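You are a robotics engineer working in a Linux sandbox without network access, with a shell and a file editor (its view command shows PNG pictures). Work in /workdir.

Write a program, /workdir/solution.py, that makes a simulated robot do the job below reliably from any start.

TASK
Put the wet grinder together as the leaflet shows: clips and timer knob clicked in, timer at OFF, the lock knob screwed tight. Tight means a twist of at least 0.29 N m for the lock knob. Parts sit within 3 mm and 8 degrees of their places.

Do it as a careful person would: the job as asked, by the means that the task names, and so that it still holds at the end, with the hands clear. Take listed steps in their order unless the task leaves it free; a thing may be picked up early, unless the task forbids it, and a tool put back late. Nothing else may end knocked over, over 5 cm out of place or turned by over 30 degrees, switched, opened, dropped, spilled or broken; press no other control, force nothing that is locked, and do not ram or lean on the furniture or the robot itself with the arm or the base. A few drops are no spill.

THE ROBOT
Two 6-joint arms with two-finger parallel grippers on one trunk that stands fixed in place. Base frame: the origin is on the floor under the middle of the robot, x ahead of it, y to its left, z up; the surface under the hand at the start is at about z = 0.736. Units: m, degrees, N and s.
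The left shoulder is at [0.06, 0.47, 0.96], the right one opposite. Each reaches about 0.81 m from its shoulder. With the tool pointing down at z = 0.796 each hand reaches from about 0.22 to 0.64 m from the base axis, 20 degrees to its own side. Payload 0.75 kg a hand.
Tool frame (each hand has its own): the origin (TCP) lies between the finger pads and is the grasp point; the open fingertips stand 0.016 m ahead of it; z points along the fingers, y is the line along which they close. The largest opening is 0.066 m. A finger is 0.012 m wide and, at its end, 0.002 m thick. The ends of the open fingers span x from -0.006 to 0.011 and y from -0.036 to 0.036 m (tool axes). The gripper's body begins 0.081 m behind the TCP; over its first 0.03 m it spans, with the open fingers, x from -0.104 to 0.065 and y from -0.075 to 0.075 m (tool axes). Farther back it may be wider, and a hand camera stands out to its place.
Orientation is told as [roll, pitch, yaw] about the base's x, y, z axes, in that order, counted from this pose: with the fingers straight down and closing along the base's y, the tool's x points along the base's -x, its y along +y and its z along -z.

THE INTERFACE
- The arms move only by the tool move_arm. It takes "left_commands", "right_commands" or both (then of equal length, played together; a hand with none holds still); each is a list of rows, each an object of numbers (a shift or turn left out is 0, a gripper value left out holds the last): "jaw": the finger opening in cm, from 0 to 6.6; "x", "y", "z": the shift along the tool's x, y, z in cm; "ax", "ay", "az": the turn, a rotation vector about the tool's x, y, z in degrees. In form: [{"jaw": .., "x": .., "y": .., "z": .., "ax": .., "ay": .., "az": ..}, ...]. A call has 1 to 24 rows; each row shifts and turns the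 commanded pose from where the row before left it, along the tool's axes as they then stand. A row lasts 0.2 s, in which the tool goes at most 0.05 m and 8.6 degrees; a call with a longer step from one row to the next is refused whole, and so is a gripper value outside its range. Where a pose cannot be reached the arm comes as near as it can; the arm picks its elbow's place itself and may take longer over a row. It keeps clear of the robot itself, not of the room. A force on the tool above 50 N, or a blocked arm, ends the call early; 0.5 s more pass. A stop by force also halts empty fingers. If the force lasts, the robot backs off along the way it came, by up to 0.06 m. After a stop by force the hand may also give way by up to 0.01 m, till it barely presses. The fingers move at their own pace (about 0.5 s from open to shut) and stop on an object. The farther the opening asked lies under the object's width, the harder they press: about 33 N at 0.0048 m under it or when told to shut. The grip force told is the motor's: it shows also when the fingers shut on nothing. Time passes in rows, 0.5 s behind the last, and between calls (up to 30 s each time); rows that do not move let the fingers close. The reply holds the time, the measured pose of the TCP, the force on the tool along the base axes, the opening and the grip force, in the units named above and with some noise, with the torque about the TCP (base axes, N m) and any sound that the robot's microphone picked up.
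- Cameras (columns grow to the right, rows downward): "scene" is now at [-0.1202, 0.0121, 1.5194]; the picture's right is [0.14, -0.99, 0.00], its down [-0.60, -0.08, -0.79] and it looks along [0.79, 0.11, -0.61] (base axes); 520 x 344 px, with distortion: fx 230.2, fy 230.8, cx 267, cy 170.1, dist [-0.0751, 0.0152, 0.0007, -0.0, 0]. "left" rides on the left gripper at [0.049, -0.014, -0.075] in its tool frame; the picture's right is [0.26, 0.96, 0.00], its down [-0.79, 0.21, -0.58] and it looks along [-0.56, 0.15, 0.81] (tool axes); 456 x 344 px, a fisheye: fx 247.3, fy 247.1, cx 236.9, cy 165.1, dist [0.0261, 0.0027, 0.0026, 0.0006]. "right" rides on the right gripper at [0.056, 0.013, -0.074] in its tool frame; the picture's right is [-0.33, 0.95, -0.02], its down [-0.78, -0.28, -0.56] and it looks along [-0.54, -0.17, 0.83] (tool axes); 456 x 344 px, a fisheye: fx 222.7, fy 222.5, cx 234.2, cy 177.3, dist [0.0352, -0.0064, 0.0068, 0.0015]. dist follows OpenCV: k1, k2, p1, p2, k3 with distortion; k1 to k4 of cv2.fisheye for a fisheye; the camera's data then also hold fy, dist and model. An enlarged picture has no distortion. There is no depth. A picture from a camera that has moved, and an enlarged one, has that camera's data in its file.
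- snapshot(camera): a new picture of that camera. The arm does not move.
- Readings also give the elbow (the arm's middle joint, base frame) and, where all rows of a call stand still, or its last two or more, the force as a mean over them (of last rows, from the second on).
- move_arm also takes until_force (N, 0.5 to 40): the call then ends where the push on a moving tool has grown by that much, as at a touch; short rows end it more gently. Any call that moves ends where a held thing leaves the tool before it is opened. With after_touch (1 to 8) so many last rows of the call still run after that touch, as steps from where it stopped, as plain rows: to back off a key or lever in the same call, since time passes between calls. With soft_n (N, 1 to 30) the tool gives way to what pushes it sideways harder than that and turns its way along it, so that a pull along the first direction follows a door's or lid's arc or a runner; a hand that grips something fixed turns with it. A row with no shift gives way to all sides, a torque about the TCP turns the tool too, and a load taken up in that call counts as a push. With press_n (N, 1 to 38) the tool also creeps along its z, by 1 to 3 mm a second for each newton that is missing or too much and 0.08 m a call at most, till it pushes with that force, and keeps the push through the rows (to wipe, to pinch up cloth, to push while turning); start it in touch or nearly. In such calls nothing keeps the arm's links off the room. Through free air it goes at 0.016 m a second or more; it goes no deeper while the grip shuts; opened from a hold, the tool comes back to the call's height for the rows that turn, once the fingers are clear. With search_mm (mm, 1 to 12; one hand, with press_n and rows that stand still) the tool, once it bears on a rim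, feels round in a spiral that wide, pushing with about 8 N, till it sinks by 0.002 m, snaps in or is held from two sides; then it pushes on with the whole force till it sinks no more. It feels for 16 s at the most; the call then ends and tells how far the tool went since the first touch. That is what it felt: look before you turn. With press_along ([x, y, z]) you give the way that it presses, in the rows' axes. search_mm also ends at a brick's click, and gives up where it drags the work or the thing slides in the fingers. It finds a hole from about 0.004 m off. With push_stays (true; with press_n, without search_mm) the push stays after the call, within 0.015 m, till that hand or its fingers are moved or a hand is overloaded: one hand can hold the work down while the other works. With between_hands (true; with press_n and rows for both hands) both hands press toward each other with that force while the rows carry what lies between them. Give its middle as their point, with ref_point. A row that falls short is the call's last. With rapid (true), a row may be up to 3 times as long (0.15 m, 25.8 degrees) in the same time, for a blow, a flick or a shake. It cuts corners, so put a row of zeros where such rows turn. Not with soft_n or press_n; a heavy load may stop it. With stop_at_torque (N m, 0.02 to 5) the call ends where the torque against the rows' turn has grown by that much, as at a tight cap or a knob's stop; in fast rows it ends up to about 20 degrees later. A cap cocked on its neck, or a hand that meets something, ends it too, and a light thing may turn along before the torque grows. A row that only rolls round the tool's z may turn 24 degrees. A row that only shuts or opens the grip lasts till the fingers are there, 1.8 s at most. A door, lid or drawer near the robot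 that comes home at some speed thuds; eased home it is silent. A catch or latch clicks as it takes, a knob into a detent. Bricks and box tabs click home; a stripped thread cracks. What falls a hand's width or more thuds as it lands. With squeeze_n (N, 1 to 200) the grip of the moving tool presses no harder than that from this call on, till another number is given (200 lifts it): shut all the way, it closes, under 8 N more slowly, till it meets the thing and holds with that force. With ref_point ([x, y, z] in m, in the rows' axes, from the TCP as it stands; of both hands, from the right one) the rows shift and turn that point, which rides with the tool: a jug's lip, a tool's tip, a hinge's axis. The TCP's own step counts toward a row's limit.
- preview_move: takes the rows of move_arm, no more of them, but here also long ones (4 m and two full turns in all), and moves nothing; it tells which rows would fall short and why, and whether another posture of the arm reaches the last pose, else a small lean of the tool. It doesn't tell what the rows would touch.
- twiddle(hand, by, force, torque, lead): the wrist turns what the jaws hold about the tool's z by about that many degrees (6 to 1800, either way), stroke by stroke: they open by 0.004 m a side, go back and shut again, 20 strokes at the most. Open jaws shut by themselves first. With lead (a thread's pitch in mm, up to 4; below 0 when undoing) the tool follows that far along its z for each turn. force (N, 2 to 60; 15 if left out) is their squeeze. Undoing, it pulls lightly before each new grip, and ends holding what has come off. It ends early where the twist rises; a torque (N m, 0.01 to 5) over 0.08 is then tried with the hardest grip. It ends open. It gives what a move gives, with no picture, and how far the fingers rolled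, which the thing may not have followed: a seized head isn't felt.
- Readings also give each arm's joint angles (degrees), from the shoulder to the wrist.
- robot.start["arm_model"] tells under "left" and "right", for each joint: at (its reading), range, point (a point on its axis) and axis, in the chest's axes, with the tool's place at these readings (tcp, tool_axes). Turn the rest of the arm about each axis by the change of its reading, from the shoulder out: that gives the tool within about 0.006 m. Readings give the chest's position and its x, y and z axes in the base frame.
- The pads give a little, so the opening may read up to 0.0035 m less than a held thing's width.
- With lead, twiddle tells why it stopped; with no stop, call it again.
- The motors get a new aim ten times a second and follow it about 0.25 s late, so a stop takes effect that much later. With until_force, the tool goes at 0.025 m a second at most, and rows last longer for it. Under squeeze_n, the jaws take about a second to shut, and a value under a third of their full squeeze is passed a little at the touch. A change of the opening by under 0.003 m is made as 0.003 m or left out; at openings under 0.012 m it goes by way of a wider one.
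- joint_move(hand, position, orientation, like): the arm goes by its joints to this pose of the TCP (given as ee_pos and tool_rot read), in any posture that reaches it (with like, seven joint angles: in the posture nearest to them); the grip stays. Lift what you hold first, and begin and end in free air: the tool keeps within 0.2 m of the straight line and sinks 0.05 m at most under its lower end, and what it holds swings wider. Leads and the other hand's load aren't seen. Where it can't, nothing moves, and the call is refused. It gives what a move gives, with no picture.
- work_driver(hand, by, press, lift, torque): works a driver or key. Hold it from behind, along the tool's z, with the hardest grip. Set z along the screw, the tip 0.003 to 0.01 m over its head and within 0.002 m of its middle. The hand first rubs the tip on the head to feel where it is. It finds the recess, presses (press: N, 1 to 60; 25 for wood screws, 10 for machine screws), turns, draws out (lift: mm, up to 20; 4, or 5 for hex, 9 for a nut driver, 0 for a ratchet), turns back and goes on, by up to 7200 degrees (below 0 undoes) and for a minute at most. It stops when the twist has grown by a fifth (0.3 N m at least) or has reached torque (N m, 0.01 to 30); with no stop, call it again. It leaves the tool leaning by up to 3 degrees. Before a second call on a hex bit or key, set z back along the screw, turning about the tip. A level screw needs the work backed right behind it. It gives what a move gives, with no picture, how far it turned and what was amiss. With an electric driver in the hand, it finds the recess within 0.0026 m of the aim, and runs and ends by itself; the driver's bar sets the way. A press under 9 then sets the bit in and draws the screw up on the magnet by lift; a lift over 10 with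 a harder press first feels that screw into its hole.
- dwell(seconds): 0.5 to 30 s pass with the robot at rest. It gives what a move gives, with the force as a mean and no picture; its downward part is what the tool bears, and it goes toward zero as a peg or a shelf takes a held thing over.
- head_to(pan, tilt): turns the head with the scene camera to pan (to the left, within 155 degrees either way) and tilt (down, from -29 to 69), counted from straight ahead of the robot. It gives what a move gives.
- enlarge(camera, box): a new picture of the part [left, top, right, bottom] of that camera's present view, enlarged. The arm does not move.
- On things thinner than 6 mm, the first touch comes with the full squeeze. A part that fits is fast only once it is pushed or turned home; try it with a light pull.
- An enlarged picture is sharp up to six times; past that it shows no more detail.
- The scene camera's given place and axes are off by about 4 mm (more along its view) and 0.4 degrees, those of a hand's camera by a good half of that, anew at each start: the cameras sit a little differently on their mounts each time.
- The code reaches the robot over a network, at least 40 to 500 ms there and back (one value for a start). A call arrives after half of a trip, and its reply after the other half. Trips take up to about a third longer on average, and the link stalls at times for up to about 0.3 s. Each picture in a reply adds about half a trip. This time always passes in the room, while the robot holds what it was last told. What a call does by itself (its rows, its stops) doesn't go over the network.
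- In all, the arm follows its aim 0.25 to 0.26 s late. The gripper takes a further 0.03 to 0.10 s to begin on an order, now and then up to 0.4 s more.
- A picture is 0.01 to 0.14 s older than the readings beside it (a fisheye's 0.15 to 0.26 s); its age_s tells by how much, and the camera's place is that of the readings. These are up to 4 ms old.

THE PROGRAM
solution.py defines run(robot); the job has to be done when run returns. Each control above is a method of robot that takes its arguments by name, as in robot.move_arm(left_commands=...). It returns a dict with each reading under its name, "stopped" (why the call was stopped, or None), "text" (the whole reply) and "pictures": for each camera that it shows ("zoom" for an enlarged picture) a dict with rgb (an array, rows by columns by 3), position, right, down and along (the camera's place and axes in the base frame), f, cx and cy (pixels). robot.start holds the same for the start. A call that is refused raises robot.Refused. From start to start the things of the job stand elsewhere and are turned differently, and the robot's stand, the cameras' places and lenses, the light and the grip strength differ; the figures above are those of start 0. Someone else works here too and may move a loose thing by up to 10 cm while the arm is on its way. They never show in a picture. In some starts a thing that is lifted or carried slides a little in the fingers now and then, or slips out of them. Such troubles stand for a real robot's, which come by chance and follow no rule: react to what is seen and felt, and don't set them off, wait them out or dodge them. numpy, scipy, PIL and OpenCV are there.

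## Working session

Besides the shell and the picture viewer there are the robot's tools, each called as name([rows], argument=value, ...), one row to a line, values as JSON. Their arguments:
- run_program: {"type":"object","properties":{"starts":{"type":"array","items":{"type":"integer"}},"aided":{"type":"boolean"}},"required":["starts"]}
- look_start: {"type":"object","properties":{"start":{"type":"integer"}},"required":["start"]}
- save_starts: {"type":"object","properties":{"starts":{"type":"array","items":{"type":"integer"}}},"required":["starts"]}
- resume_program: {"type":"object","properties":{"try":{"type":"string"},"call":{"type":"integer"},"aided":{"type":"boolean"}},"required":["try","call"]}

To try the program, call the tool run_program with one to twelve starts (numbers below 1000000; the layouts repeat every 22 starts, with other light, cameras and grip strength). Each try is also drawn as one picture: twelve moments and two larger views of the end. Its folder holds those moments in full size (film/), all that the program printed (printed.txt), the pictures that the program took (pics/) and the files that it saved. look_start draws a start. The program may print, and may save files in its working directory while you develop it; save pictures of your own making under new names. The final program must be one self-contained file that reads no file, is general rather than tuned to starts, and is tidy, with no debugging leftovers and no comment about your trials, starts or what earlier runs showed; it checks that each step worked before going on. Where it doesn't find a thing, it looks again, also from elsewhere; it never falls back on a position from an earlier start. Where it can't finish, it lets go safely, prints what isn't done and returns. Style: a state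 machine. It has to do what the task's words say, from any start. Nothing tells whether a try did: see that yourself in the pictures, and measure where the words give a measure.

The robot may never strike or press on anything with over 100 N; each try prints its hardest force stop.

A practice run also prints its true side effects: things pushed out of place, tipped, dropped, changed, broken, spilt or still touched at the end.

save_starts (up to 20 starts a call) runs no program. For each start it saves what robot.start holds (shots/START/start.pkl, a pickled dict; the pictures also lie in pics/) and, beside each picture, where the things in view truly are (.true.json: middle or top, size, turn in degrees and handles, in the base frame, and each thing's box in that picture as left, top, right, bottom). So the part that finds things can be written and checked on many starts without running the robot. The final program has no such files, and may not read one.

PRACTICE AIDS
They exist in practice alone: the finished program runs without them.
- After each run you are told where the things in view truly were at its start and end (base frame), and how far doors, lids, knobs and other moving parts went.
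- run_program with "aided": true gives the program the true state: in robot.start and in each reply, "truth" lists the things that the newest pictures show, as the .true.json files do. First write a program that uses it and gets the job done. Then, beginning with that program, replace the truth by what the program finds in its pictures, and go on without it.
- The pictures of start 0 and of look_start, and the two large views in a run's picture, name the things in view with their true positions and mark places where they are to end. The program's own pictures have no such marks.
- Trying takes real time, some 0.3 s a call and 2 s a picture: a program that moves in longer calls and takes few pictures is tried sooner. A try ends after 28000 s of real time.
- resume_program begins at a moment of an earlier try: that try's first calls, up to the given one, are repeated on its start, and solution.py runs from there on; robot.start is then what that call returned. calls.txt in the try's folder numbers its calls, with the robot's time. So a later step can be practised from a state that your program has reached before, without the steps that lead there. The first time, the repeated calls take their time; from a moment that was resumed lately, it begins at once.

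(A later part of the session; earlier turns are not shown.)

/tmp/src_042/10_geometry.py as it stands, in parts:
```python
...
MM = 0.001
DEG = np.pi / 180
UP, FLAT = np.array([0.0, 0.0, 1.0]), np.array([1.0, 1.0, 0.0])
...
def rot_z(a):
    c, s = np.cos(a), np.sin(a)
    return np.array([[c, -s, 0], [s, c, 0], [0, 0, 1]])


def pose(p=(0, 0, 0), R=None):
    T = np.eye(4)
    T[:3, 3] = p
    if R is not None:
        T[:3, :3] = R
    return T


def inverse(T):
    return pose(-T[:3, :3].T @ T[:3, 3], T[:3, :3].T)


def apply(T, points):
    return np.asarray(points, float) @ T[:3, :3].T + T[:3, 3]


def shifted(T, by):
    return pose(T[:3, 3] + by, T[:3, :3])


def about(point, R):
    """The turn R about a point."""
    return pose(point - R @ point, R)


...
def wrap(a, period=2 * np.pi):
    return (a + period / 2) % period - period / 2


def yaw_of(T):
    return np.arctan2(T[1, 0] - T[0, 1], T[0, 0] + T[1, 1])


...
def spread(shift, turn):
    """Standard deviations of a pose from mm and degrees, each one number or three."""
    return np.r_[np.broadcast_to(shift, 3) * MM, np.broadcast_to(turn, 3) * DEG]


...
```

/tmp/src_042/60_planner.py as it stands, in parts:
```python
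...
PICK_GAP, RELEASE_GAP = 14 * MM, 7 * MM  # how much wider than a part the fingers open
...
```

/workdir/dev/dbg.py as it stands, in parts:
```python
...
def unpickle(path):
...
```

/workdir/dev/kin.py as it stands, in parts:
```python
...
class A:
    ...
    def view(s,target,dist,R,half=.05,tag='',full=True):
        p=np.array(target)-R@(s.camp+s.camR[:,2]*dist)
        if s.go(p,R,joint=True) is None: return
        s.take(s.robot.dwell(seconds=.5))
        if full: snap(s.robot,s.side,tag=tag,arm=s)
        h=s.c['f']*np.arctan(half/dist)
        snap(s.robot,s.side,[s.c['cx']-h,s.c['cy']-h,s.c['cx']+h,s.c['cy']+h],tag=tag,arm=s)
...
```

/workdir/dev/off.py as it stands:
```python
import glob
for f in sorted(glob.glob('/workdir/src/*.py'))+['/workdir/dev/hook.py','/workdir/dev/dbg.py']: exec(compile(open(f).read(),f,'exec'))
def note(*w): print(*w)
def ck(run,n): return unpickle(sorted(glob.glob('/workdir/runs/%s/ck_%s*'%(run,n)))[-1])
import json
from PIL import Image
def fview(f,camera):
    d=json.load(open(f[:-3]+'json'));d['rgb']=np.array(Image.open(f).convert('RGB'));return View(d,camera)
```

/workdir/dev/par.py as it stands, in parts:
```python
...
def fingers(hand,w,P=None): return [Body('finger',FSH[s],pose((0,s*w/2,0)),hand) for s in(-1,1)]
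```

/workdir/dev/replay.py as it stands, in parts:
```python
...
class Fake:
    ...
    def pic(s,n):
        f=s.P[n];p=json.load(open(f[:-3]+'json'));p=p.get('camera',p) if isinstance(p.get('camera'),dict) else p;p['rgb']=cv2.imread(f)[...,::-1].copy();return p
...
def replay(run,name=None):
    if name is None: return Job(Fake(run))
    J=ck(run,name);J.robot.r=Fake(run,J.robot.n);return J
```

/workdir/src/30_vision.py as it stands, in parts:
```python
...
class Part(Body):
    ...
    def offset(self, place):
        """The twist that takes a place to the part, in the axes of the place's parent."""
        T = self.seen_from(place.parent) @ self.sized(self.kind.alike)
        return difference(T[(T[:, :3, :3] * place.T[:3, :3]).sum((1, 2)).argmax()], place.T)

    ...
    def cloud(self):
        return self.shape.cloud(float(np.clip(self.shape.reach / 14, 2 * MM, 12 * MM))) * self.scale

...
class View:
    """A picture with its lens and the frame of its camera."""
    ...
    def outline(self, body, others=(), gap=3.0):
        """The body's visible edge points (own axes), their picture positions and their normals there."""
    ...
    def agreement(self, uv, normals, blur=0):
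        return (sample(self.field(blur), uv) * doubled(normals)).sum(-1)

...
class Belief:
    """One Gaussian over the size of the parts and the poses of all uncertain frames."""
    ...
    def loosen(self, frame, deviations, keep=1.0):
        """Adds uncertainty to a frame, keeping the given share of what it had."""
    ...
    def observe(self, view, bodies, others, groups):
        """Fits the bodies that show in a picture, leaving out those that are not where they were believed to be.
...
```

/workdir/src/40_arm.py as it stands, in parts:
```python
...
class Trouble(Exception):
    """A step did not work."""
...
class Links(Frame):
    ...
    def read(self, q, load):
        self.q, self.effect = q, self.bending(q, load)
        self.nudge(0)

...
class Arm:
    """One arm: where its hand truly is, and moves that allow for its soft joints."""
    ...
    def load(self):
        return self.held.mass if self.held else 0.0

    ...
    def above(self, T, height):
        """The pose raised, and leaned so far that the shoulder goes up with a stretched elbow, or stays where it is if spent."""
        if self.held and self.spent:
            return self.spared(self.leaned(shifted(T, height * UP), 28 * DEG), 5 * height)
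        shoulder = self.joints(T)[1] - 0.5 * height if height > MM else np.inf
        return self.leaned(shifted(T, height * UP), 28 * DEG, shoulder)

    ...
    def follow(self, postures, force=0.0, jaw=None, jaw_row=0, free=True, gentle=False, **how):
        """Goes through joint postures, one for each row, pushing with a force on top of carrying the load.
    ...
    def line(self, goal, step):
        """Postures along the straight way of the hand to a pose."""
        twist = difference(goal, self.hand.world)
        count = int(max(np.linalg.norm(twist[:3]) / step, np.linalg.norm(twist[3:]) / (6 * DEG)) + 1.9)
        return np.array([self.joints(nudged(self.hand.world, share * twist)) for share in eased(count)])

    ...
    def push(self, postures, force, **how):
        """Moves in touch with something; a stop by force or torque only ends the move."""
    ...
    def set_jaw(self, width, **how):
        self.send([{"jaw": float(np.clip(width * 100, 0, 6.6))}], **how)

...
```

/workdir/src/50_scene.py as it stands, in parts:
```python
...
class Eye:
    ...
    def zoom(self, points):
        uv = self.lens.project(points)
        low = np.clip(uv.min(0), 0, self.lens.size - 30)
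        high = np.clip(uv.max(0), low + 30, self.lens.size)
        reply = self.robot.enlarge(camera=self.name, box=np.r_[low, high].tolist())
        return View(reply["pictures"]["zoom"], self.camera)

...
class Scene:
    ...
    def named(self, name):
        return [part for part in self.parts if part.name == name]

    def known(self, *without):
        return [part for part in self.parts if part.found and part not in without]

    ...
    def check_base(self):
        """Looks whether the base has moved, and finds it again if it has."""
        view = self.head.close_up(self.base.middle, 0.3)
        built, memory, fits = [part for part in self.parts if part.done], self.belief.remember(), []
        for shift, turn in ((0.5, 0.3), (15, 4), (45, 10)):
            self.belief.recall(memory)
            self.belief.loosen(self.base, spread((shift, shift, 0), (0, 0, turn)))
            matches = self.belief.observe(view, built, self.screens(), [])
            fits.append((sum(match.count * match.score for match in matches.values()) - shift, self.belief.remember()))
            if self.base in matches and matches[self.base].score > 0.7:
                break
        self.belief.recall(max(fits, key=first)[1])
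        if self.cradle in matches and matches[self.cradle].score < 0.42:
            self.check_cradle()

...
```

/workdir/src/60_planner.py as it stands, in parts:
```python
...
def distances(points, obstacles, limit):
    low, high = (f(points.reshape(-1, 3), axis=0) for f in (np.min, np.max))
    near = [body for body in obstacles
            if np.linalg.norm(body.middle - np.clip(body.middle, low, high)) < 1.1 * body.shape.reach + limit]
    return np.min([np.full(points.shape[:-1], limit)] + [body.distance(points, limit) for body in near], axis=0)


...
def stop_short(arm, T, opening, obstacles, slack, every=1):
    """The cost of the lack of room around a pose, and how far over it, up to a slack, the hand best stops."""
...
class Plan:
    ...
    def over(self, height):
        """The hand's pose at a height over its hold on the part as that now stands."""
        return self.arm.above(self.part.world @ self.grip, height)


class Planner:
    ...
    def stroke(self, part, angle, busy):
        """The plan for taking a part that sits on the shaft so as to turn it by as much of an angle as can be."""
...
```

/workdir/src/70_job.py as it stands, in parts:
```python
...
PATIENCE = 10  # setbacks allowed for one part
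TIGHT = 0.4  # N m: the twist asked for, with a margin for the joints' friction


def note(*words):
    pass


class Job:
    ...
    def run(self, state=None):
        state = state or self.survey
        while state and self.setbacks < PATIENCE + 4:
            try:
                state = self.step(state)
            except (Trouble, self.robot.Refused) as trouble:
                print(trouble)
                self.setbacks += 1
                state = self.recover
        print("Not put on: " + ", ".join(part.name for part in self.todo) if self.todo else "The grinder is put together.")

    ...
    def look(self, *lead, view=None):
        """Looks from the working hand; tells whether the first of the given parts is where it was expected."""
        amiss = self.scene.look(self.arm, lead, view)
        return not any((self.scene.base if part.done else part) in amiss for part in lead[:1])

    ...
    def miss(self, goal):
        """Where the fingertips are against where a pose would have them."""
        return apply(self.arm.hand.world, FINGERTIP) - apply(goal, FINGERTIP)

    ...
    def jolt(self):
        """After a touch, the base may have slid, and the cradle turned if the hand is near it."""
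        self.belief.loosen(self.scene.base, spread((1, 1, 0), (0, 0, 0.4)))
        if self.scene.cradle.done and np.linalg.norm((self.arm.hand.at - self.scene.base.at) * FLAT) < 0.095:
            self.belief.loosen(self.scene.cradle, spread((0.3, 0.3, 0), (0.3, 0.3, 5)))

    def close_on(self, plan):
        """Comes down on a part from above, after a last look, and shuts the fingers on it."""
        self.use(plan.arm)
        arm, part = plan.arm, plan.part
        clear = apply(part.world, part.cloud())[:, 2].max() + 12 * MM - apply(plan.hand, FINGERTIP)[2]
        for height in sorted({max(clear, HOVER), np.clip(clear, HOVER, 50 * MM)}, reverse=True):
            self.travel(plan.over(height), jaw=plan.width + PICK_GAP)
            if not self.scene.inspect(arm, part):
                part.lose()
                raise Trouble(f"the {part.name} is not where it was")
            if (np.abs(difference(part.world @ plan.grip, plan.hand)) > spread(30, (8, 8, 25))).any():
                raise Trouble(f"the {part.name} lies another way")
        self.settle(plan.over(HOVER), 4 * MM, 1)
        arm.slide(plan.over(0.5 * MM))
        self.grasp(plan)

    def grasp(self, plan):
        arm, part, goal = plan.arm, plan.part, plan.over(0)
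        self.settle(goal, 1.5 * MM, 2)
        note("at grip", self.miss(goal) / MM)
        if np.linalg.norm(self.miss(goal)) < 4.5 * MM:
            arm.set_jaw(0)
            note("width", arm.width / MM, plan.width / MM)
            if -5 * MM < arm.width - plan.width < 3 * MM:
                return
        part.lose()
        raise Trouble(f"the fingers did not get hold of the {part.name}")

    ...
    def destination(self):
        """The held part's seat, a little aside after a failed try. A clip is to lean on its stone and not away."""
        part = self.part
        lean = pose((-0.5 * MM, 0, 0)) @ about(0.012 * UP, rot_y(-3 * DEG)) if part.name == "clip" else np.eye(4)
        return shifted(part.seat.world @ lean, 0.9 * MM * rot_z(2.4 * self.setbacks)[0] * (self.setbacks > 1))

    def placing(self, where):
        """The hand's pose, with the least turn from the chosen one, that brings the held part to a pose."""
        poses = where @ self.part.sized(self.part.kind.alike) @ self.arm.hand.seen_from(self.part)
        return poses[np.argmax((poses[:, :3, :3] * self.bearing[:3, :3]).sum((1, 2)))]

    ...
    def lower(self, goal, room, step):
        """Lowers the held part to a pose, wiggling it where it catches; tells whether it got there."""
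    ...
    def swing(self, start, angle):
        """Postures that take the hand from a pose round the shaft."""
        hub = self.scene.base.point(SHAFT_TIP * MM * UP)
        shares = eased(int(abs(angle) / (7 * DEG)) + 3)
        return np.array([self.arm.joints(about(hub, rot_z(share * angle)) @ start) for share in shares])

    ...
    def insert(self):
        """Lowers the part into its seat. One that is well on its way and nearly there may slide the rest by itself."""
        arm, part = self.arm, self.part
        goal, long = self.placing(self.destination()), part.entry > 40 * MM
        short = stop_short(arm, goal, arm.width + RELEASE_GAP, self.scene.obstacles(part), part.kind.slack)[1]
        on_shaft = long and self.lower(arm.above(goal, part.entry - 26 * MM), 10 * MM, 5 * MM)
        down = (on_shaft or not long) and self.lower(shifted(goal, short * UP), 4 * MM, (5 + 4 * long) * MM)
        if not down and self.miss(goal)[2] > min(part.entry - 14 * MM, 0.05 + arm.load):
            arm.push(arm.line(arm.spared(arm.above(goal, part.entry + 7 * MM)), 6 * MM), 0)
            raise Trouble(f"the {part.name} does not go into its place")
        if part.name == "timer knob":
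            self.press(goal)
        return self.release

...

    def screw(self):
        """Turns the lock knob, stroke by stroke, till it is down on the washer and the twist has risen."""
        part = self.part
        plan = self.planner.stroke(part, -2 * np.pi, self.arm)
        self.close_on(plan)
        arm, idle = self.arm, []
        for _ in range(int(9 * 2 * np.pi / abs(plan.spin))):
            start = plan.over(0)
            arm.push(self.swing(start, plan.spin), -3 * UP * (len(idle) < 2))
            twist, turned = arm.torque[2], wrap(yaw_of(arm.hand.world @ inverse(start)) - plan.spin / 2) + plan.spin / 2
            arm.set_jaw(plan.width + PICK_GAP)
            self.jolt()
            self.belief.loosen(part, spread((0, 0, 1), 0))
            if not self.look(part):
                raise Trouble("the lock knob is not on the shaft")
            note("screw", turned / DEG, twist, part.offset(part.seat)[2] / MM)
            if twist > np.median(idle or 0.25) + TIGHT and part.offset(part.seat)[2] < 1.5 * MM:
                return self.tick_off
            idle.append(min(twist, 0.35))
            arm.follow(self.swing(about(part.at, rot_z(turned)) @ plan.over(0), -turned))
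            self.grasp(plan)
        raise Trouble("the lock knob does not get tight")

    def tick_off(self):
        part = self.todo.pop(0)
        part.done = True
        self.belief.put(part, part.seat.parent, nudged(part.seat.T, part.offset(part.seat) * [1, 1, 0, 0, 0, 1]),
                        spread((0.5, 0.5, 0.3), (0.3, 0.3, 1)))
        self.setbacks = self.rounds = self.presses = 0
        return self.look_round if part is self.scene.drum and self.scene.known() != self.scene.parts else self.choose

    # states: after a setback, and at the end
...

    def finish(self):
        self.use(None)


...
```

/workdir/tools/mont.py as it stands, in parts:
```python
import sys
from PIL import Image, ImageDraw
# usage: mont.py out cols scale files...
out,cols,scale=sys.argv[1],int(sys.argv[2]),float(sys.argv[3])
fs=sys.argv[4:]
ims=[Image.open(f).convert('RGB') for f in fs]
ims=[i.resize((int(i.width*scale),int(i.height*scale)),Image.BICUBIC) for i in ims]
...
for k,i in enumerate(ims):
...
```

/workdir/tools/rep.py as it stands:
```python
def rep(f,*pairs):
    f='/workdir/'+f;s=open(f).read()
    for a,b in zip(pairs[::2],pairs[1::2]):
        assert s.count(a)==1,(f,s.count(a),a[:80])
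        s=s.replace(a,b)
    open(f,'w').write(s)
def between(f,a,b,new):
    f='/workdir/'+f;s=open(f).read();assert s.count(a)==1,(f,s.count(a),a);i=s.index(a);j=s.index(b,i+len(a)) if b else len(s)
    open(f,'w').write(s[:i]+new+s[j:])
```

```bash
cd /workdir && for s in 0 5 9 1 4 6; do echo "# $s"; grep -B4 " screw -\| screw [0-9]" runs/042_start$s/log.txt | grep "screw\|stopp" | tail -6 | cut -c1-150; done; python - <<'EOF'
import pickle
for s in (0,5):
  for n,k,kw,r in pickle.load(open('/workdir/runs/042_start%d/calls.pkl'%s,'rb')):
    if 'stop_at_torque' in kw:
        sd='left' if 'left_commands' in kw else 'right'
        print(s,n,len(kw[sd+'_commands']),r[sd+'_moment'],r[sd+'_joint angles'][-1],(r['stopped'] or '')[:200], [l[:160] for l in r['text'].splitlines() if 'orque' in l and 'moment' not in l][:1])
EOF
```

```text
# 0
561 1128s screw -104.1 0.31 1.7
566 1140s screw -104.0 0.32 1.3
571 1152s screw -104.3 0.28 1.0
576 1165s screw -104.2 0.29 0.581
581 1177s screw -104.2 0.27 0.213
586 1190s screw -102.8 1.4 0.102
# 5
815 1507s screw -160.4 0.35 0.434
819 1520s the left arm was stopped: stopped in row 10 (left hand): the torque grew by the 
821 1522s screw -52.9 -0.37 -0.454
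826 1531s the left arm was stopped: stopped in row 3 (left hand): the torque grew by the a
828 1532s screw -10.5 -0.63 -1.0
835 1544s screw -159.0 1.0 0.185
# 9
511 899s screw -142.8 -0.32 -0.473
516 909s the right arm was stopped: stopped in row 4 (right hand): the torque grew by the
518 911s screw -11.1 -0.5 -0.567
522 917s the right arm was stopped: stopped in row 3 (right hand): the torque grew by the
524 919s screw -8.3 -0.52 -0.631
531 931s screw -143.5 0.79 -0.528
# 1
1474 2027s the right arm was stopped: stopped in row 3 (right hand): the torque grew by the
1476 2028s screw -6.3 -0.43 0.18
1480 2033s the right arm was stopped: stopped in row 3 (right hand): the torque grew by the
1482 2034s screw -0.895 -0.44 0.13
1486 2039s the right arm was stopped: stopped in row 3 (right hand): the torque grew by the
1488 2040s screw -1.6 -0.42 0.176
# 4
1196 1918s the right arm was stopped: stopped in row 3 (right hand): the torque grew by the
1198 1919s screw -2.0 -1.3 0.398
1202 1925s the right arm was stopped: stopped in row 3 (right hand): the torque grew by the
1204 1926s screw -1.0 -1.3 0.393
1208 1931s the right arm was stopped: stopped in row 3 (right hand): the torque grew by the
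1210 1932s screw -1.4 -1.3 0.439
# 6
450 978s screw -140.8 0.26 2.0
456 994s screw -140.2 0.2 1.7
461 1010s screw -140.4 0.19 1.2
466 1024s screw -140.5 0.25 0.756
473 1041s screw -139.9 0.24 0.353
479 1057s screw -139.3 0.78 -0.045
0 494 17 [-0.03, 0.16, 0.29] 64.7  []
0 499 17 [0.28, -0.2, 0.32] 64.4  []
0 504 17 [-0.02, -0.28, 0.33] 63.9  []
0 509 17 [-0.01, 0.01, 0.33] 63.9  []
0 514 17 [0.04, -0.27, 0.26] 63.9  []
0 519 17 [0.0, -0.03, 0.28] 64.0  []
0 524 17 [0.0, 0.18, 0.33] 64.3  []
0 529 17 [0.0, 0.1, 0.3] 64.2  []
0 534 17 [0.02, 0.16, 0.28] 64.3  []
0 539 17 [0.04, 0.1, 0.24] 64.7  []
0 544 17 [0.11, -0.3, 0.31] 64.9  []
0 549 17 [0.01, -0.21, 0.34] 64.9  []
0 554 17 [0.04, 0.12, 0.32] 65.0  []
0 559 17 [0.05, -0.29, 0.31] 65.2  []
0 564 17 [-0.06, -0.07, 0.32] 65.2  []
0 569 17 [0.07, -0.26, 0.28] 65.9  []
0 574 17 [0.09, -0.28, 0.29] 66.0  []
0 579 17 [0.04, 0.02, 0.27] 66.0  []
0 584 17 [0.95, 0.11, 1.39] 64.7  []
5 724 24 [-0.25, -0.2, 0.29] -93.8  []
5 725 1 [-0.14, -0.49, 0.33] -94.3  []
5 732 24 [-0.15, -0.23, 0.31] -92.8  []
5 733 1 [-0.23, -0.18, 0.29] -93.4  []
5 739 24 [-0.47, -0.21, 0.28] -92.4  []
5 740 1 [-0.55, -0.28, 0.32] -93.1  []
5 746 24 [-0.48, -0.24, 0.31] -92.4  []
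5 747 1 [-0.52, -0.27, 0.3] -93.1  []
5 753 24 [-0.46, -0.29, 0.28] -92.1  []
5 754 1 [-0.28, -0.34, 0.3] -92.7  []
5 760 24 [-0.16, -0.25, 0.3] -92.1  []
5 761 1 [-0.33, -0.34, 0.3] -92.7  []
5 767 24 [-0.37, -0.57, 0.3] -92.1  []
5 768 1 [-0.46, -0.33, 0.36] -92.9  []
5 774 24 [-0.49, -0.51, 0.29] -92.1  []
5 775 1 [-0.19, -0.59, 0.28] -92.6  []
5 782 24 [-0.57, -0.6, 0.26] -92.4  []
5 783 1 [-0.3, -0.35, 0.31] -92.7  []
5 789 24 [-0.54, -0.54, 0.28] -92.1  []
5 790 1 [-0.37, -0.51, 0.32] -92.8  []
5 797 24 [-0.49, -0.49, 0.24] -91.8  []
5 798 1 [-0.13, -0.36, 0.27] -92.5  []
5 805 24 [-0.45, -0.37, 0.25] -92.1  []
5 806 1 [-0.14, -0.36, 0.33] -92.7  []
5 812 24 [-0.32, -0.45, 0.32] -92.0  []
5 813 1 [-0.24, -0.64, 0.35] -92.7  []
5 819 24 [-0.27, -0.1, -0.37] 59.1 stopped in row 10 (left hand): the torque grew by the amount asked; the commanded pose is now the measured one ['stopped in row 10 (left hand): the torque grew by the amount asked; the commanded pose is now the measured one']
5 826 24 [-0.16, -0.27, -0.63] 93.1 stopped in row 3 (left hand): the torque grew by the amount asked; the commanded pose is now the measured one ['stopped in row 3 (left hand): the torque grew by the amount asked; the commanded pose is now the measured one']
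5 832 24 [-0.25, -0.38, 0.94] -90.4  []
5 833 1 [-0.29, -0.48, 1.05] -91.2  []
```

```bash
cd /workdir && cat > /tmp/e3.py <<'EOF'
from rep import *
between('src/70_job.py','    def screw(self):','    def tick_off(self','''    def screw(self):
        """Turns the lock knob, stroke by stroke, till it is down on the washer and the twist has risen.

        The fingers act as a slipping clutch: they squeeze only as hard as that twist needs, which spares the thread.
        """
        part, squeeze, idle = self.part, 18 + 6 * self.setbacks, [IDLE]
        plan = self.planner.stroke(part, -2 * np.pi, self.arm)
        self.close_on(plan, squeeze)
        arm = self.arm
        for _ in range(int(9 * 2 * np.pi / abs(plan.spin))):
            start = plan.over(0)
            arm.push(self.swing(start, plan.spin), -3 * UP * (len(idle) < 3))
            twist = arm.torque[2] - np.median(idle)
            turned = wrap(yaw_of(arm.hand.world @ inverse(start)) - plan.spin / 2) + plan.spin / 2
            if twist > 0.12:
                squeeze = min(1.3 * squeeze, FULL_SQUEEZE)
            else:
                idle.append(arm.torque[2])
            arm.set_jaw(plan.width + PICK_GAP)
            self.jolt()
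            self.belief.loosen(part, spread((0, 0, 1), 0))
            if not self.look(part):
                raise Trouble("the lock knob is not on the shaft")
            note("screw", turned / DEG, twist, np.median(idle), squeeze, part.offset(part.seat)[2] / MM)
            if twist > TIGHT * (1.2 if self.setbacks else 1.4) and part.offset(part.seat)[2] < 1.5 * MM:
                return self.tick_off
            arm.follow(self.swing(about(part.at, rot_z(turned)) @ plan.over(0), -turned))
            self.grasp(plan, squeeze)
        raise Trouble("the lock knob does not get tight")

''')
rep('src/70_job.py',
"TIGHT = 0.4  # N m: the twist asked for, with a margin for the joints' friction\n",
"TIGHT = 0.29  # N m: the twist that the lock knob needs\nIDLE = 0.28  # N m: the twist that the joints' friction alone shows\nFULL_SQUEEZE = 200\n",
"def close_on(self, plan):","def close_on(self, plan, squeeze=FULL_SQUEEZE):",
'''        self.grasp(plan)

    def grasp(self, plan):''','''        self.grasp(plan, squeeze)

    def grasp(self, plan, squeeze):''',
"            arm.set_jaw(0)\n","            arm.set_jaw(0, squeeze_n=squeeze)\n",
'''        while state and self.setbacks < PATIENCE + 4:''','''        while state and self.setbacks < PATIENCE + 7:''',
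'''                state = self.recover
''','''                state = self.recover if self.setbacks < PATIENCE + 4 else self.give_up
''',
'''    def finish(self):
''','''    def give_up(self):
        """Lowers what is still held onto whatever is under it and opens the fingers."""
        arm = self.arm
        if arm and arm.held:
            points, obstacles = apply(arm.held.world, arm.held.cloud()), self.scene.obstacles(arm.held)
            drop = next(z for z in np.arange(0, 1, 2 * MM) if distances(points - z * UP, obstacles, 2 * MM).min() < MM)
            arm.push(arm.line(shifted(arm.hand.world, -drop * UP), 8 * MM), 0)
            arm.held = None
            arm.set_jaw(arm.width + RELEASE_GAP)
        return self.finish

    def finish(self):
''')
EOF
PYTHONPATH=tools python /tmp/e3.py; python - <<'EOF'
import pickle
s=pickle.load(open('/workdir/runs/042_start0/start.pkl','rb'))
print([(t['name'],[round(x,3) for x in t.get('centre',[])]) for t in s['truth']])
print([t for t in s['truth'] if 'leaf' in t['name']])
EOF
for s in 5 6; do echo "# $s"; grep -n "wiper" runs/042_start$s/log.txt | grep TROUB;done
```

```text
[('grinder motor base', [0.596, 0.03, 0.845]), ('drive coupling', [0.418, -0.153, 0.751]), ('grinder drum', [0.5, 0.331, 0.791]), ('seal collar', [0.384, -0.247, 0.75]), ('roller cradle', [0.687, -0.236, 0.778]), ('roller stone', [0.562, -0.151, 0.773]), ('batter wiper', [0.704, -0.355, 0.767]), ('roller stone', [0.557, -0.284, 0.773]), ('batter wiper', [0.514, -0.353, 0.767]), ('thrust washer', [0.4, -0.288, 0.75]), ('drum cover', [0.767, 0.286, 0.759]), ('axle clip', [0.439, -0.21, 0.75]), ('axle clip', [0.478, -0.256, 0.75]), ('lock knob', [0.419, -0.365, 0.76]), ('timer knob', [0.45, -0.307, 0.758]), ('parts board', [0.558, -0.279, 0.743])]
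[]
# 5
507:597 1058s TROUBLE the wiper does not go into its place
519:608 1074s TROUBLE the wiper does not go into its place
# 6
264:308 668s TROUBLE the wiper does not go into its place
```

```bash
cd /workdir && sed -n 492,535p runs/042_start5/log.txt | cut -c1-200; sed -n 252,280p runs/042_start6/log.txt | cut -c1-200; python tools/mont.py /tmp/m.png 3 0.8 runs/042_start5/v58[5-9].jpg runs/042_start5/v60[01].jpg runs/042_start6/v30[0-3].jpg runs/042_start6/v31[0-2].jpg
```

```text
581 1023s plan wiper right 0.239 15.0 False 0.0
581 1023s == pick wiper cpu 259
584 1033s   look 2 wipe:0.78/290  wipe[-2.1, -5.4, -3.9]
585 1035s at grip [-0.1, -0.3, -1.0]
586 1036s width 18.3 19.4
587 1037s == carry wiper cpu 259
588 1042s == align wiper cpu 259
589 1042s   look 9 base:0.66/108 crad:0.68/352 ston:0.26/231 wipe:0.72/272  base[1.1, -4.4, -2.3] wipe[0.6, -3.6, -3.5]
589 1042s align [3.3, -0.9, -36.6, -0.5, 0.4, 0.3] [0.205, 0.046, -0.619, 0.055, 0.206, 0.527]
591 1045s   look 9 base:0.69/140 crad:0.74/327 ston:0.26/147 clip:0.20/11 wipe:0.77/249  base[1.0, -4.4, -2.4] wipe[0.1, -4.0, -2.0]
591 1045s align [0.792, -0.58, -0.008, -0.116, 0.091, 0.217] [0.162, 0.009, -0.69, 0.241, 0.082, 0.573]
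591 1045s == insert wiper cpu 261
592 1048s insert 0 [3.4, 2.9, 21.4] [10.7, 10.7, 28.5]
594 1052s insert 1 [7.2, 0.3, 21.2] [14.1, 9.2, 28.9]
596 1056s insert 2 [5.8, -0.0, 20.9] [12.0, 7.5, 28.8]
597 1058s TROUBLE the wiper does not go into its place
597 1058s == recover wiper cpu 261
598 1058s   look 7 base:0.75/182 crad:0.24/270 ston:0.09/85 ston:0.03/81 clip:0.01/10 clip:-0.37/19  base[0.6, -4.2, -2.3]
598 1058s == align wiper cpu 261
599 1058s   look 8 base:0.70/144 crad:0.54/297 ston:0.33/99 ston:0.15/166 wipe:0.74/240  base[1.3, -4.7, -2.3] wipe[1.1, -4.2, -3.0]
599 1058s align [7.3, 2.4, -0.1, 1.0, -0.7, 10.9] [0.0, 0.0, -1.0, -0.3, 0.2, 0.5]
601 1061s   look 8 base:0.75/171 crad:0.49/347 ston:0.35/145 wipe:0.77/231  base[1.2, -4.7, -2.3] wipe[0.4, -4.7, -2.8]
601 1061s align [-0.8, 1.5, -0.4, 0.1, 0.0, 0.3] [0.2, 0.1, -1.2, -0.5, 0.3, 0.8]
602 1062s == insert wiper cpu 263
603 1065s insert 0 [4.0, 1.9, 21.5] [-3.7, -7.2, 21.5]
605 1069s insert 1 [4.2, 2.2, 21.3] [13.8, 9.3, 29.3]
607 1073s insert 2 [5.3, 2.2, 20.9] [13.6, 10.8, 27.6]
608 1074s TROUBLE the wiper does not go into its place
608 1074s == recover wiper cpu 263
609 1074s   look 7 base:0.73/182 crad:0.13/241 ston:0.25/76 ston:-0.04/85 clip:0.11/16 clip:0.10/19  base[0.5, -4.1, -2.3]
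609 1074s == align wiper cpu 263
610 1074s   look 8 base:0.77/167 crad:0.37/284 ston:0.28/173 wipe:0.77/234  base[0.8, -4.2, -2.3] wipe[-0.2, -3.9, -2.5]
610 1074s == put_back wiper cpu 264
610 1074s == set_aside wiper cpu 264
612 1081s   look 2 base:0.86/38 wipe:0.74/269  base[0.9, -4.2, -2.2] wipe[-0.2, -3.6, -2.8]
617 1087s   look 3 base:0.87/80 wipe:0.78/290  base[1.1, -3.8, -2.2] wipe[-0.6, -3.7, -3.9]
617 1087s == choose wiper cpu 265
617 1087s plan wiper right 1.5 15.0 False -30.0
617 1087s == turn_cradle wiper cpu 266
617 1087s stroke right -30.0 -30.0 19.5
619 1092s   look 7 base:0.48/90 crad:0.59/742 ston:0.39/176  base[0.8, -4.1, -2.2]
621 1096s at grip [-0.1, 1.2, -0.2]
622 1097s width 22.6 24.4
626 1101s   look 7 base:0.42/79 crad:0.75/757 ston:0.22/212  base[0.5, -4.4, -2.2]
296 643s at grip [-0.236, -0.26, 0.308]
297 644s width 18.8 19.7
298 646s == carry wiper cpu 140
299 652s == align wiper cpu 140
300 652s   look 12 base:0.61/90 crad:0.61/369 wipe:0.68/274  base[1.4, -0.2, -1.1] wipe[2.1, -0.4, -0.2]
300 652s align [2.0, 0.9, -34.3, -2.1, 6.0, -0.4] [1.1, 0.2, 2.1, -0.3, -6.2, -0.0]
302 654s   look 12 base:0.59/103 crad:0.66/335 ston:0.33/99 wipe:0.65/274  base[1.6, 0.0, -1.2] wipe[2.3, -0.3, -0.6]
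302 654s align [-0.8, 0.1, -1.0, 0.2, 0.1, -0.3] [1.0, 0.2, 2.1, -0.3, -6.2, -0.1]
302 654s == insert wiper cpu 142
303 658s insert 0 [1.6, 1.0, 22.2] [0.4, 0.9, 27.9]
305 662s insert 1 [2.7, 1.9, 22.1] [5.7, 6.1, 28.3]
307 667s insert 2 [6.6, -0.6, 21.5] [12.1, 12.2, 29.1]
308 668s TROUBLE the wiper does not go into its place
308 668s == recover wiper cpu 142
309 668s   look 6 base:0.87/143 crad:0.24/168 ston:0.30/64 ston:0.35/97  base[1.0, -0.1, -1.2]
309 668s == align wiper cpu 142
310 668s   look 12 base:0.52/104 crad:0.64/340 ston:0.34/100 wipe:0.67/264  base[1.8, 0.1, -1.3] wipe[2.5, 0.2, -1.3]
310 668s align [-1.2, 3.5, 0.0, 0.4, -3.9, -3.6] [1.4, 0.1, 1.6, -0.5, -2.1, -0.1]
312 673s == insert wiper cpu 143
313 675s insert 0 [0.4, 0.7, -1.8] [9.8, 19.5, 15.4]
313 675s == release wiper cpu 143
317 680s   look 12 base:0.65/105 crad:0.66/434 ston:0.30/147 wipe:0.68/237  base[1.9, 0.2, -1.3] wipe[2.7, -0.3, -0.9]
317 680s seated wiper True [1.2, -0.2, -0.3, 0.0, 0.1, -0.0]
317 680s == choose wiper cpu 144
317 680s == tick_off wiper cpu 144
317 680s == choose wiper cpu 144
317 680s plan wiper right 1.4 35.3 False 0.0
317 680s == pick wiper cpu 145
319 687s   look 2 base:0.76/33 wipe:0.86/210  base[1.8, 0.1, -1.3] wipe[2.4, -0.2, -1.5]
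```

View /tmp/m.png

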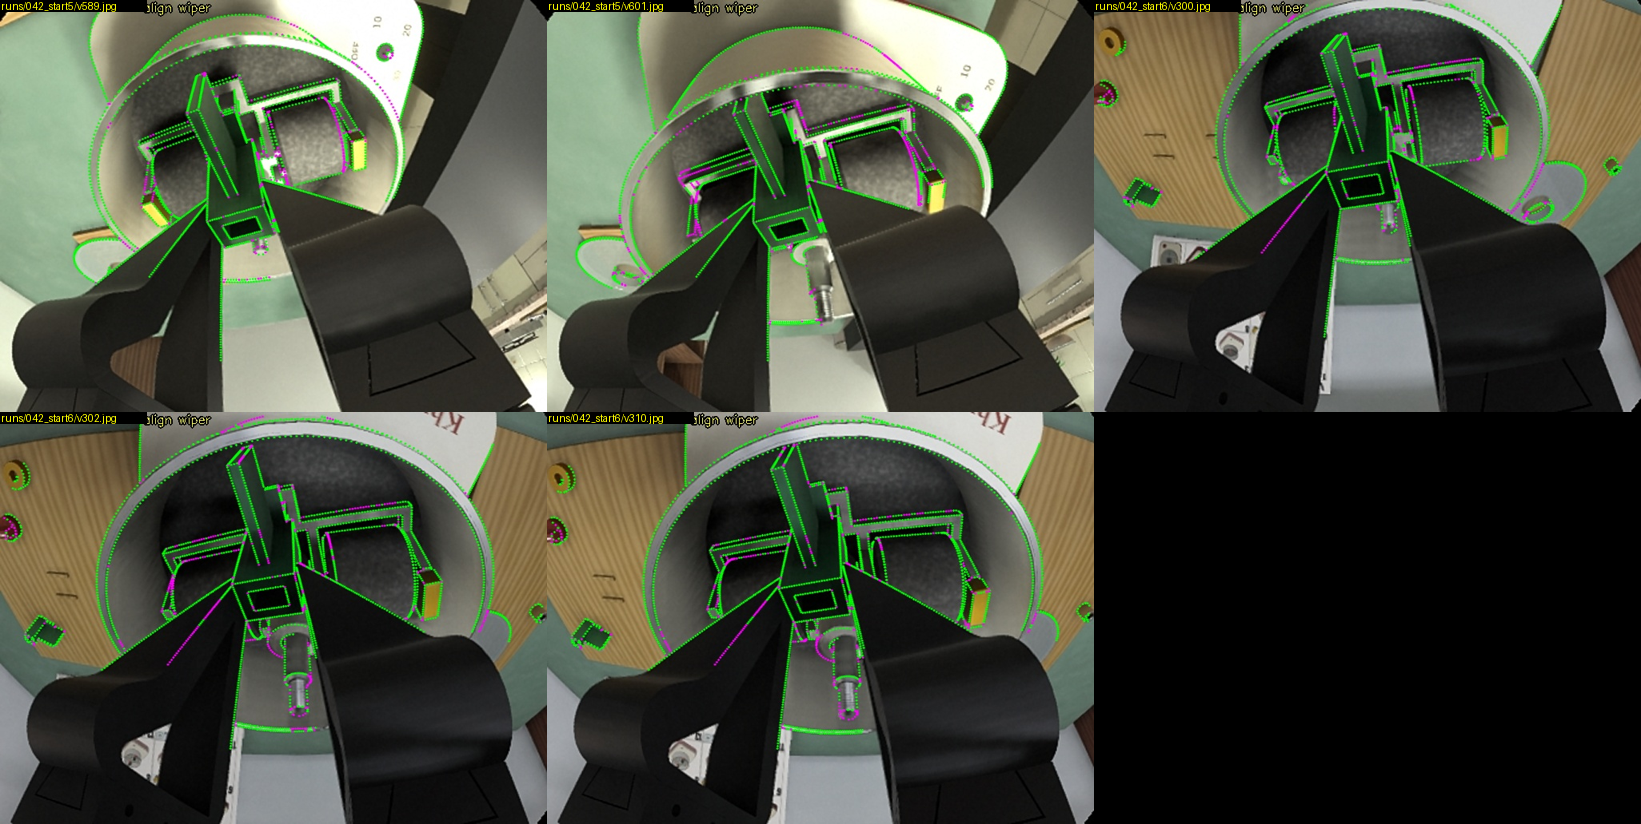

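```bash
cd /workdir && cat dev/replay.py; cat > /tmp/t.py <<'EOF'
exec(open('/workdir/dev/replay.py').read())
Arm.spent=False;Part.handled=False
Belief.observe=_ob
for f in sorted(glob.glob('/workdir/runs/042_start*/ck_*_recover_*'))[::3]:
    run=f.split('/')[-2];J=unpickle(f);S=J.scene
    if not S.cradle.done or S.named('cover')[0].done: continue
    n=int(f.split('ck_')[1].split('_')[0]);F=Fake(run)
    L=pickle.load(open('/workdir/runs/%s/calls.pkl'%run,'rb'))
    e=[x for x in L if n<x[0]<n+8 and x[1]=='enlarge']
    if not e: continue
    m=e[0][0];view=View(F.pic(m),S.head.camera);c=S.cradle
    t=[t for t in e[0][3].get('truth',[]) if t['name']=='roller cradle']
    if not t: continue
    held=bool(J.arm and J.arm.held)
    scr=S.known()+([b for a in J.arms for b in a.fingers+[a.palm]] if held else [])
    S.belief.observe(view,[S.base,S.drum],scr,[])
    start=c.T;fits=[]
    for angle in range(-90,90,3):
        c.T=start@pose(R=rot_z(angle*DEG));_,uv,nn=view.outline(c,scr,3)
        fits.append(view.agreement(uv,nn,1).sum()/(len(uv)+20))
    c.T=start;fits=np.array(fits);k=fits.argmax();A=np.arange(-90,90,3)
    print(run[4:],n,held,'true %.0f'%(wrap(t[0].get('turn_deg',t[0].get('turn',0))*DEG-yaw_of(c.world),np.pi)/DEG),'best',A[k],'%.2f at0 %.2f second %.2f'%(fits[k],fits[30],fits[np.abs(wrap((A-A[k])*DEG,np.pi))>10*DEG].max()),len(uv))
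print(t)
EOF
timeout 550 python /tmp/t.py
```

```text
# replays a run's recorded replies offline: J=replay('038_start7') or replay(run,'ckname')
exec(open('/workdir/dev/off.py').read())
import json
class Fake:
    class Refused(Exception): pass
    def __init__(s,run,after=0):
        d='/workdir/runs/'+run;L=pickle.load(open(d+'/calls.pkl','rb'))
        s.start=pickle.load(open(d+'/start.pkl' if os.path.exists(d+'/start.pkl') else '/workdir/shots/%s/start.pkl'%run.split('start')[1],'rb'))
        P=[f for f in sorted(glob.glob(d+'/pics/*.png'),key=lambda f:int(f.split('/')[-1].split('_')[0])) if '/000_' not in f]
        N=[n for n,k,_,_ in L if k in('snapshot','enlarge')];s.P=dict(zip(N,P[-len(N):]));s.L=[l for l in L if l[0]>after]
    def pic(s,n):
        f=s.P[n];p=json.load(open(f[:-3]+'json'));p=p.get('camera',p) if isinstance(p.get('camera'),dict) else p;p['rgb']=cv2.imread(f)[...,::-1].copy();return p
    def __getattr__(s,k):
        def f(**kw):
            n,kk,_,r=s.L.pop(0);assert k==kk,(n,k,kk);s.n=n
            if n in s.P: r['pictures']={'zoom' if k=='enlarge' else kw['camera']:s.pic(n)}
            return r
        return f
Belief.observe=_ob;Job.step=lambda self,state:state()
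def replay(run,name=None):
    if name is None: return Job(Fake(run))
    J=ck(run,name);J.robot.r=Fake(run,J.robot.n);return J
start0 418 False true -87 best 3 0.40 at0 0.36 second 0.30 207
start1 1321 False true -89 best 0 0.40 at0 0.40 second 0.30 244
start1 484 False true -14 best 0 0.45 at0 0.45 second 0.18 275
start1 487 False true -14 best 0 0.46 at0 0.46 second 0.20 280
start1 603 False true 80 best -9 0.39 at0 0.31 second 0.30 209
start1 831 False true -90 best 0 0.40 at0 0.40 second 0.29 238
start4 1056 False true 88 best 0 0.41 at0 0.41 second 0.28 244
start4 155 True true -62 best 0 0.37 at0 0.37 second 0.19 186
start4 229 False true -13 best 0 0.47 at0 0.47 second 0.22 313
start4 232 False true -13 best 0 0.47 at0 0.47 second 0.22 315
start4 614 False true 89 best 0 0.40 at0 0.40 second 0.27 239
start5 597 True true -16 best 12 0.38 at0 0.17 second 0.20 247
start6 161 True true -76 best 0 0.38 at0 0.38 second 0.21 363
start6 272 False true -79 best 0 0.38 at0 0.38 second 0.26 293
start6 278 False true -78 best 0 0.38 at0 0.38 second 0.27 293
start7 213 False true -71 best 15 0.34 at0 0.19 second 0.23 274
start7 219 False true -71 best 15 0.32 at0 0.18 second 0.24 273
start7 341 False true -87 best 3 0.38 at0 0.36 second 0.30 252
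start7 354 False true -87 best 3 0.35 at0 0.35 second 0.29 246
start7 416 False true -87 best 3 0.34 at0 0.34 second 0.26 254
start7 507 False true -87 best 3 0.34 at0 0.33 second 0.26 253
start8 137 True true -82 best 0 0.44 at0 0.44 second 0.22 409
start8 162 True true -82 best 0 0.10 at0 0.10 second 0.04 411
start9 386 False true -73 best 0 0.40 at0 0.40 second 0.26 198
[{'name': 'roller cradle', 'centre': [0.405, -0.022, 0.89], 'size': [0.156, 0.115, 0.065], 'yaw': -107.0, 'tilt': 0, 'foot_top_z': [0.857, 0.922]}]
```

```bash
cd /workdir && cat > /tmp/e4.py <<'EOF'
from rep import *
between('src/50_scene.py','        if self.cradle in matches and',None,'''        if self.cradle in matches:
            self.check_cradle(view)

    def check_cradle(self, view):
        """Finds how far the cradle is turned on the shaft."""
        cradle, screens = self.cradle, self.screens() + [arm.palm for arm in self.arms]
        start, fits = cradle.T, [(0.25, cradle.T)]
        for angle in range(-90, 90, 3):
            cradle.T = start @ pose(R=rot_z(angle * DEG))
            _, uv, normals = view.outline(cradle, screens)
            fits.append((view.agreement(uv, normals, 1).sum() / (len(uv) + 20) + 0.05 * (angle == 0), cradle.T))
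        cradle.T = max(fits, key=first)[1]
        self.belief.loosen(cradle, spread(0, (0, 0, 3 * (cradle.T is not start))))
''')
between('src/70_job.py','''        goal, long = self.placing''','''        if not down and''','''        goal, long = self.placing(self.destination()), part.entry > 40 * MM
        short = stop_short(arm, goal, arm.width + RELEASE_GAP, self.scene.obstacles(part), part.kind.slack)[1]
        bite = (26 if long else 11) * MM
        begun = part.entry < 20 * MM or self.lower(arm.above(goal, part.entry - bite), 0.4 * bite, 4 * MM)
        down = begun and self.lower(shifted(goal, short * UP), 4 * MM, (5 + 4 * long) * MM)
''')
rep('src/70_job.py',"if not down and self.miss(goal)[2] > min(part.entry - 14 * MM, 0.05 + arm.load):","if not down and self.miss(goal)[2] > min(part.entry - 14 * MM, 0.05 + arm.load):")
EOF
PYTHONPATH=tools python /tmp/e4.py; python - <<'EOF'
import cv2,glob,numpy as np
ims=[cv2.imread(sorted(glob.glob('/workdir/runs/042_start%d/pics/*zoom.png'%s))[0]) for s in range(12)]
print(ims[0].shape)
ims=[cv2.resize(i,(520,344)) for i in ims]
cv2.imwrite('/tmp/m.png',np.vstack([np.hstack(ims[k:k+3]) for k in range(0,12,3)]))
EOF
```

```text
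(347, 520, 3)
```

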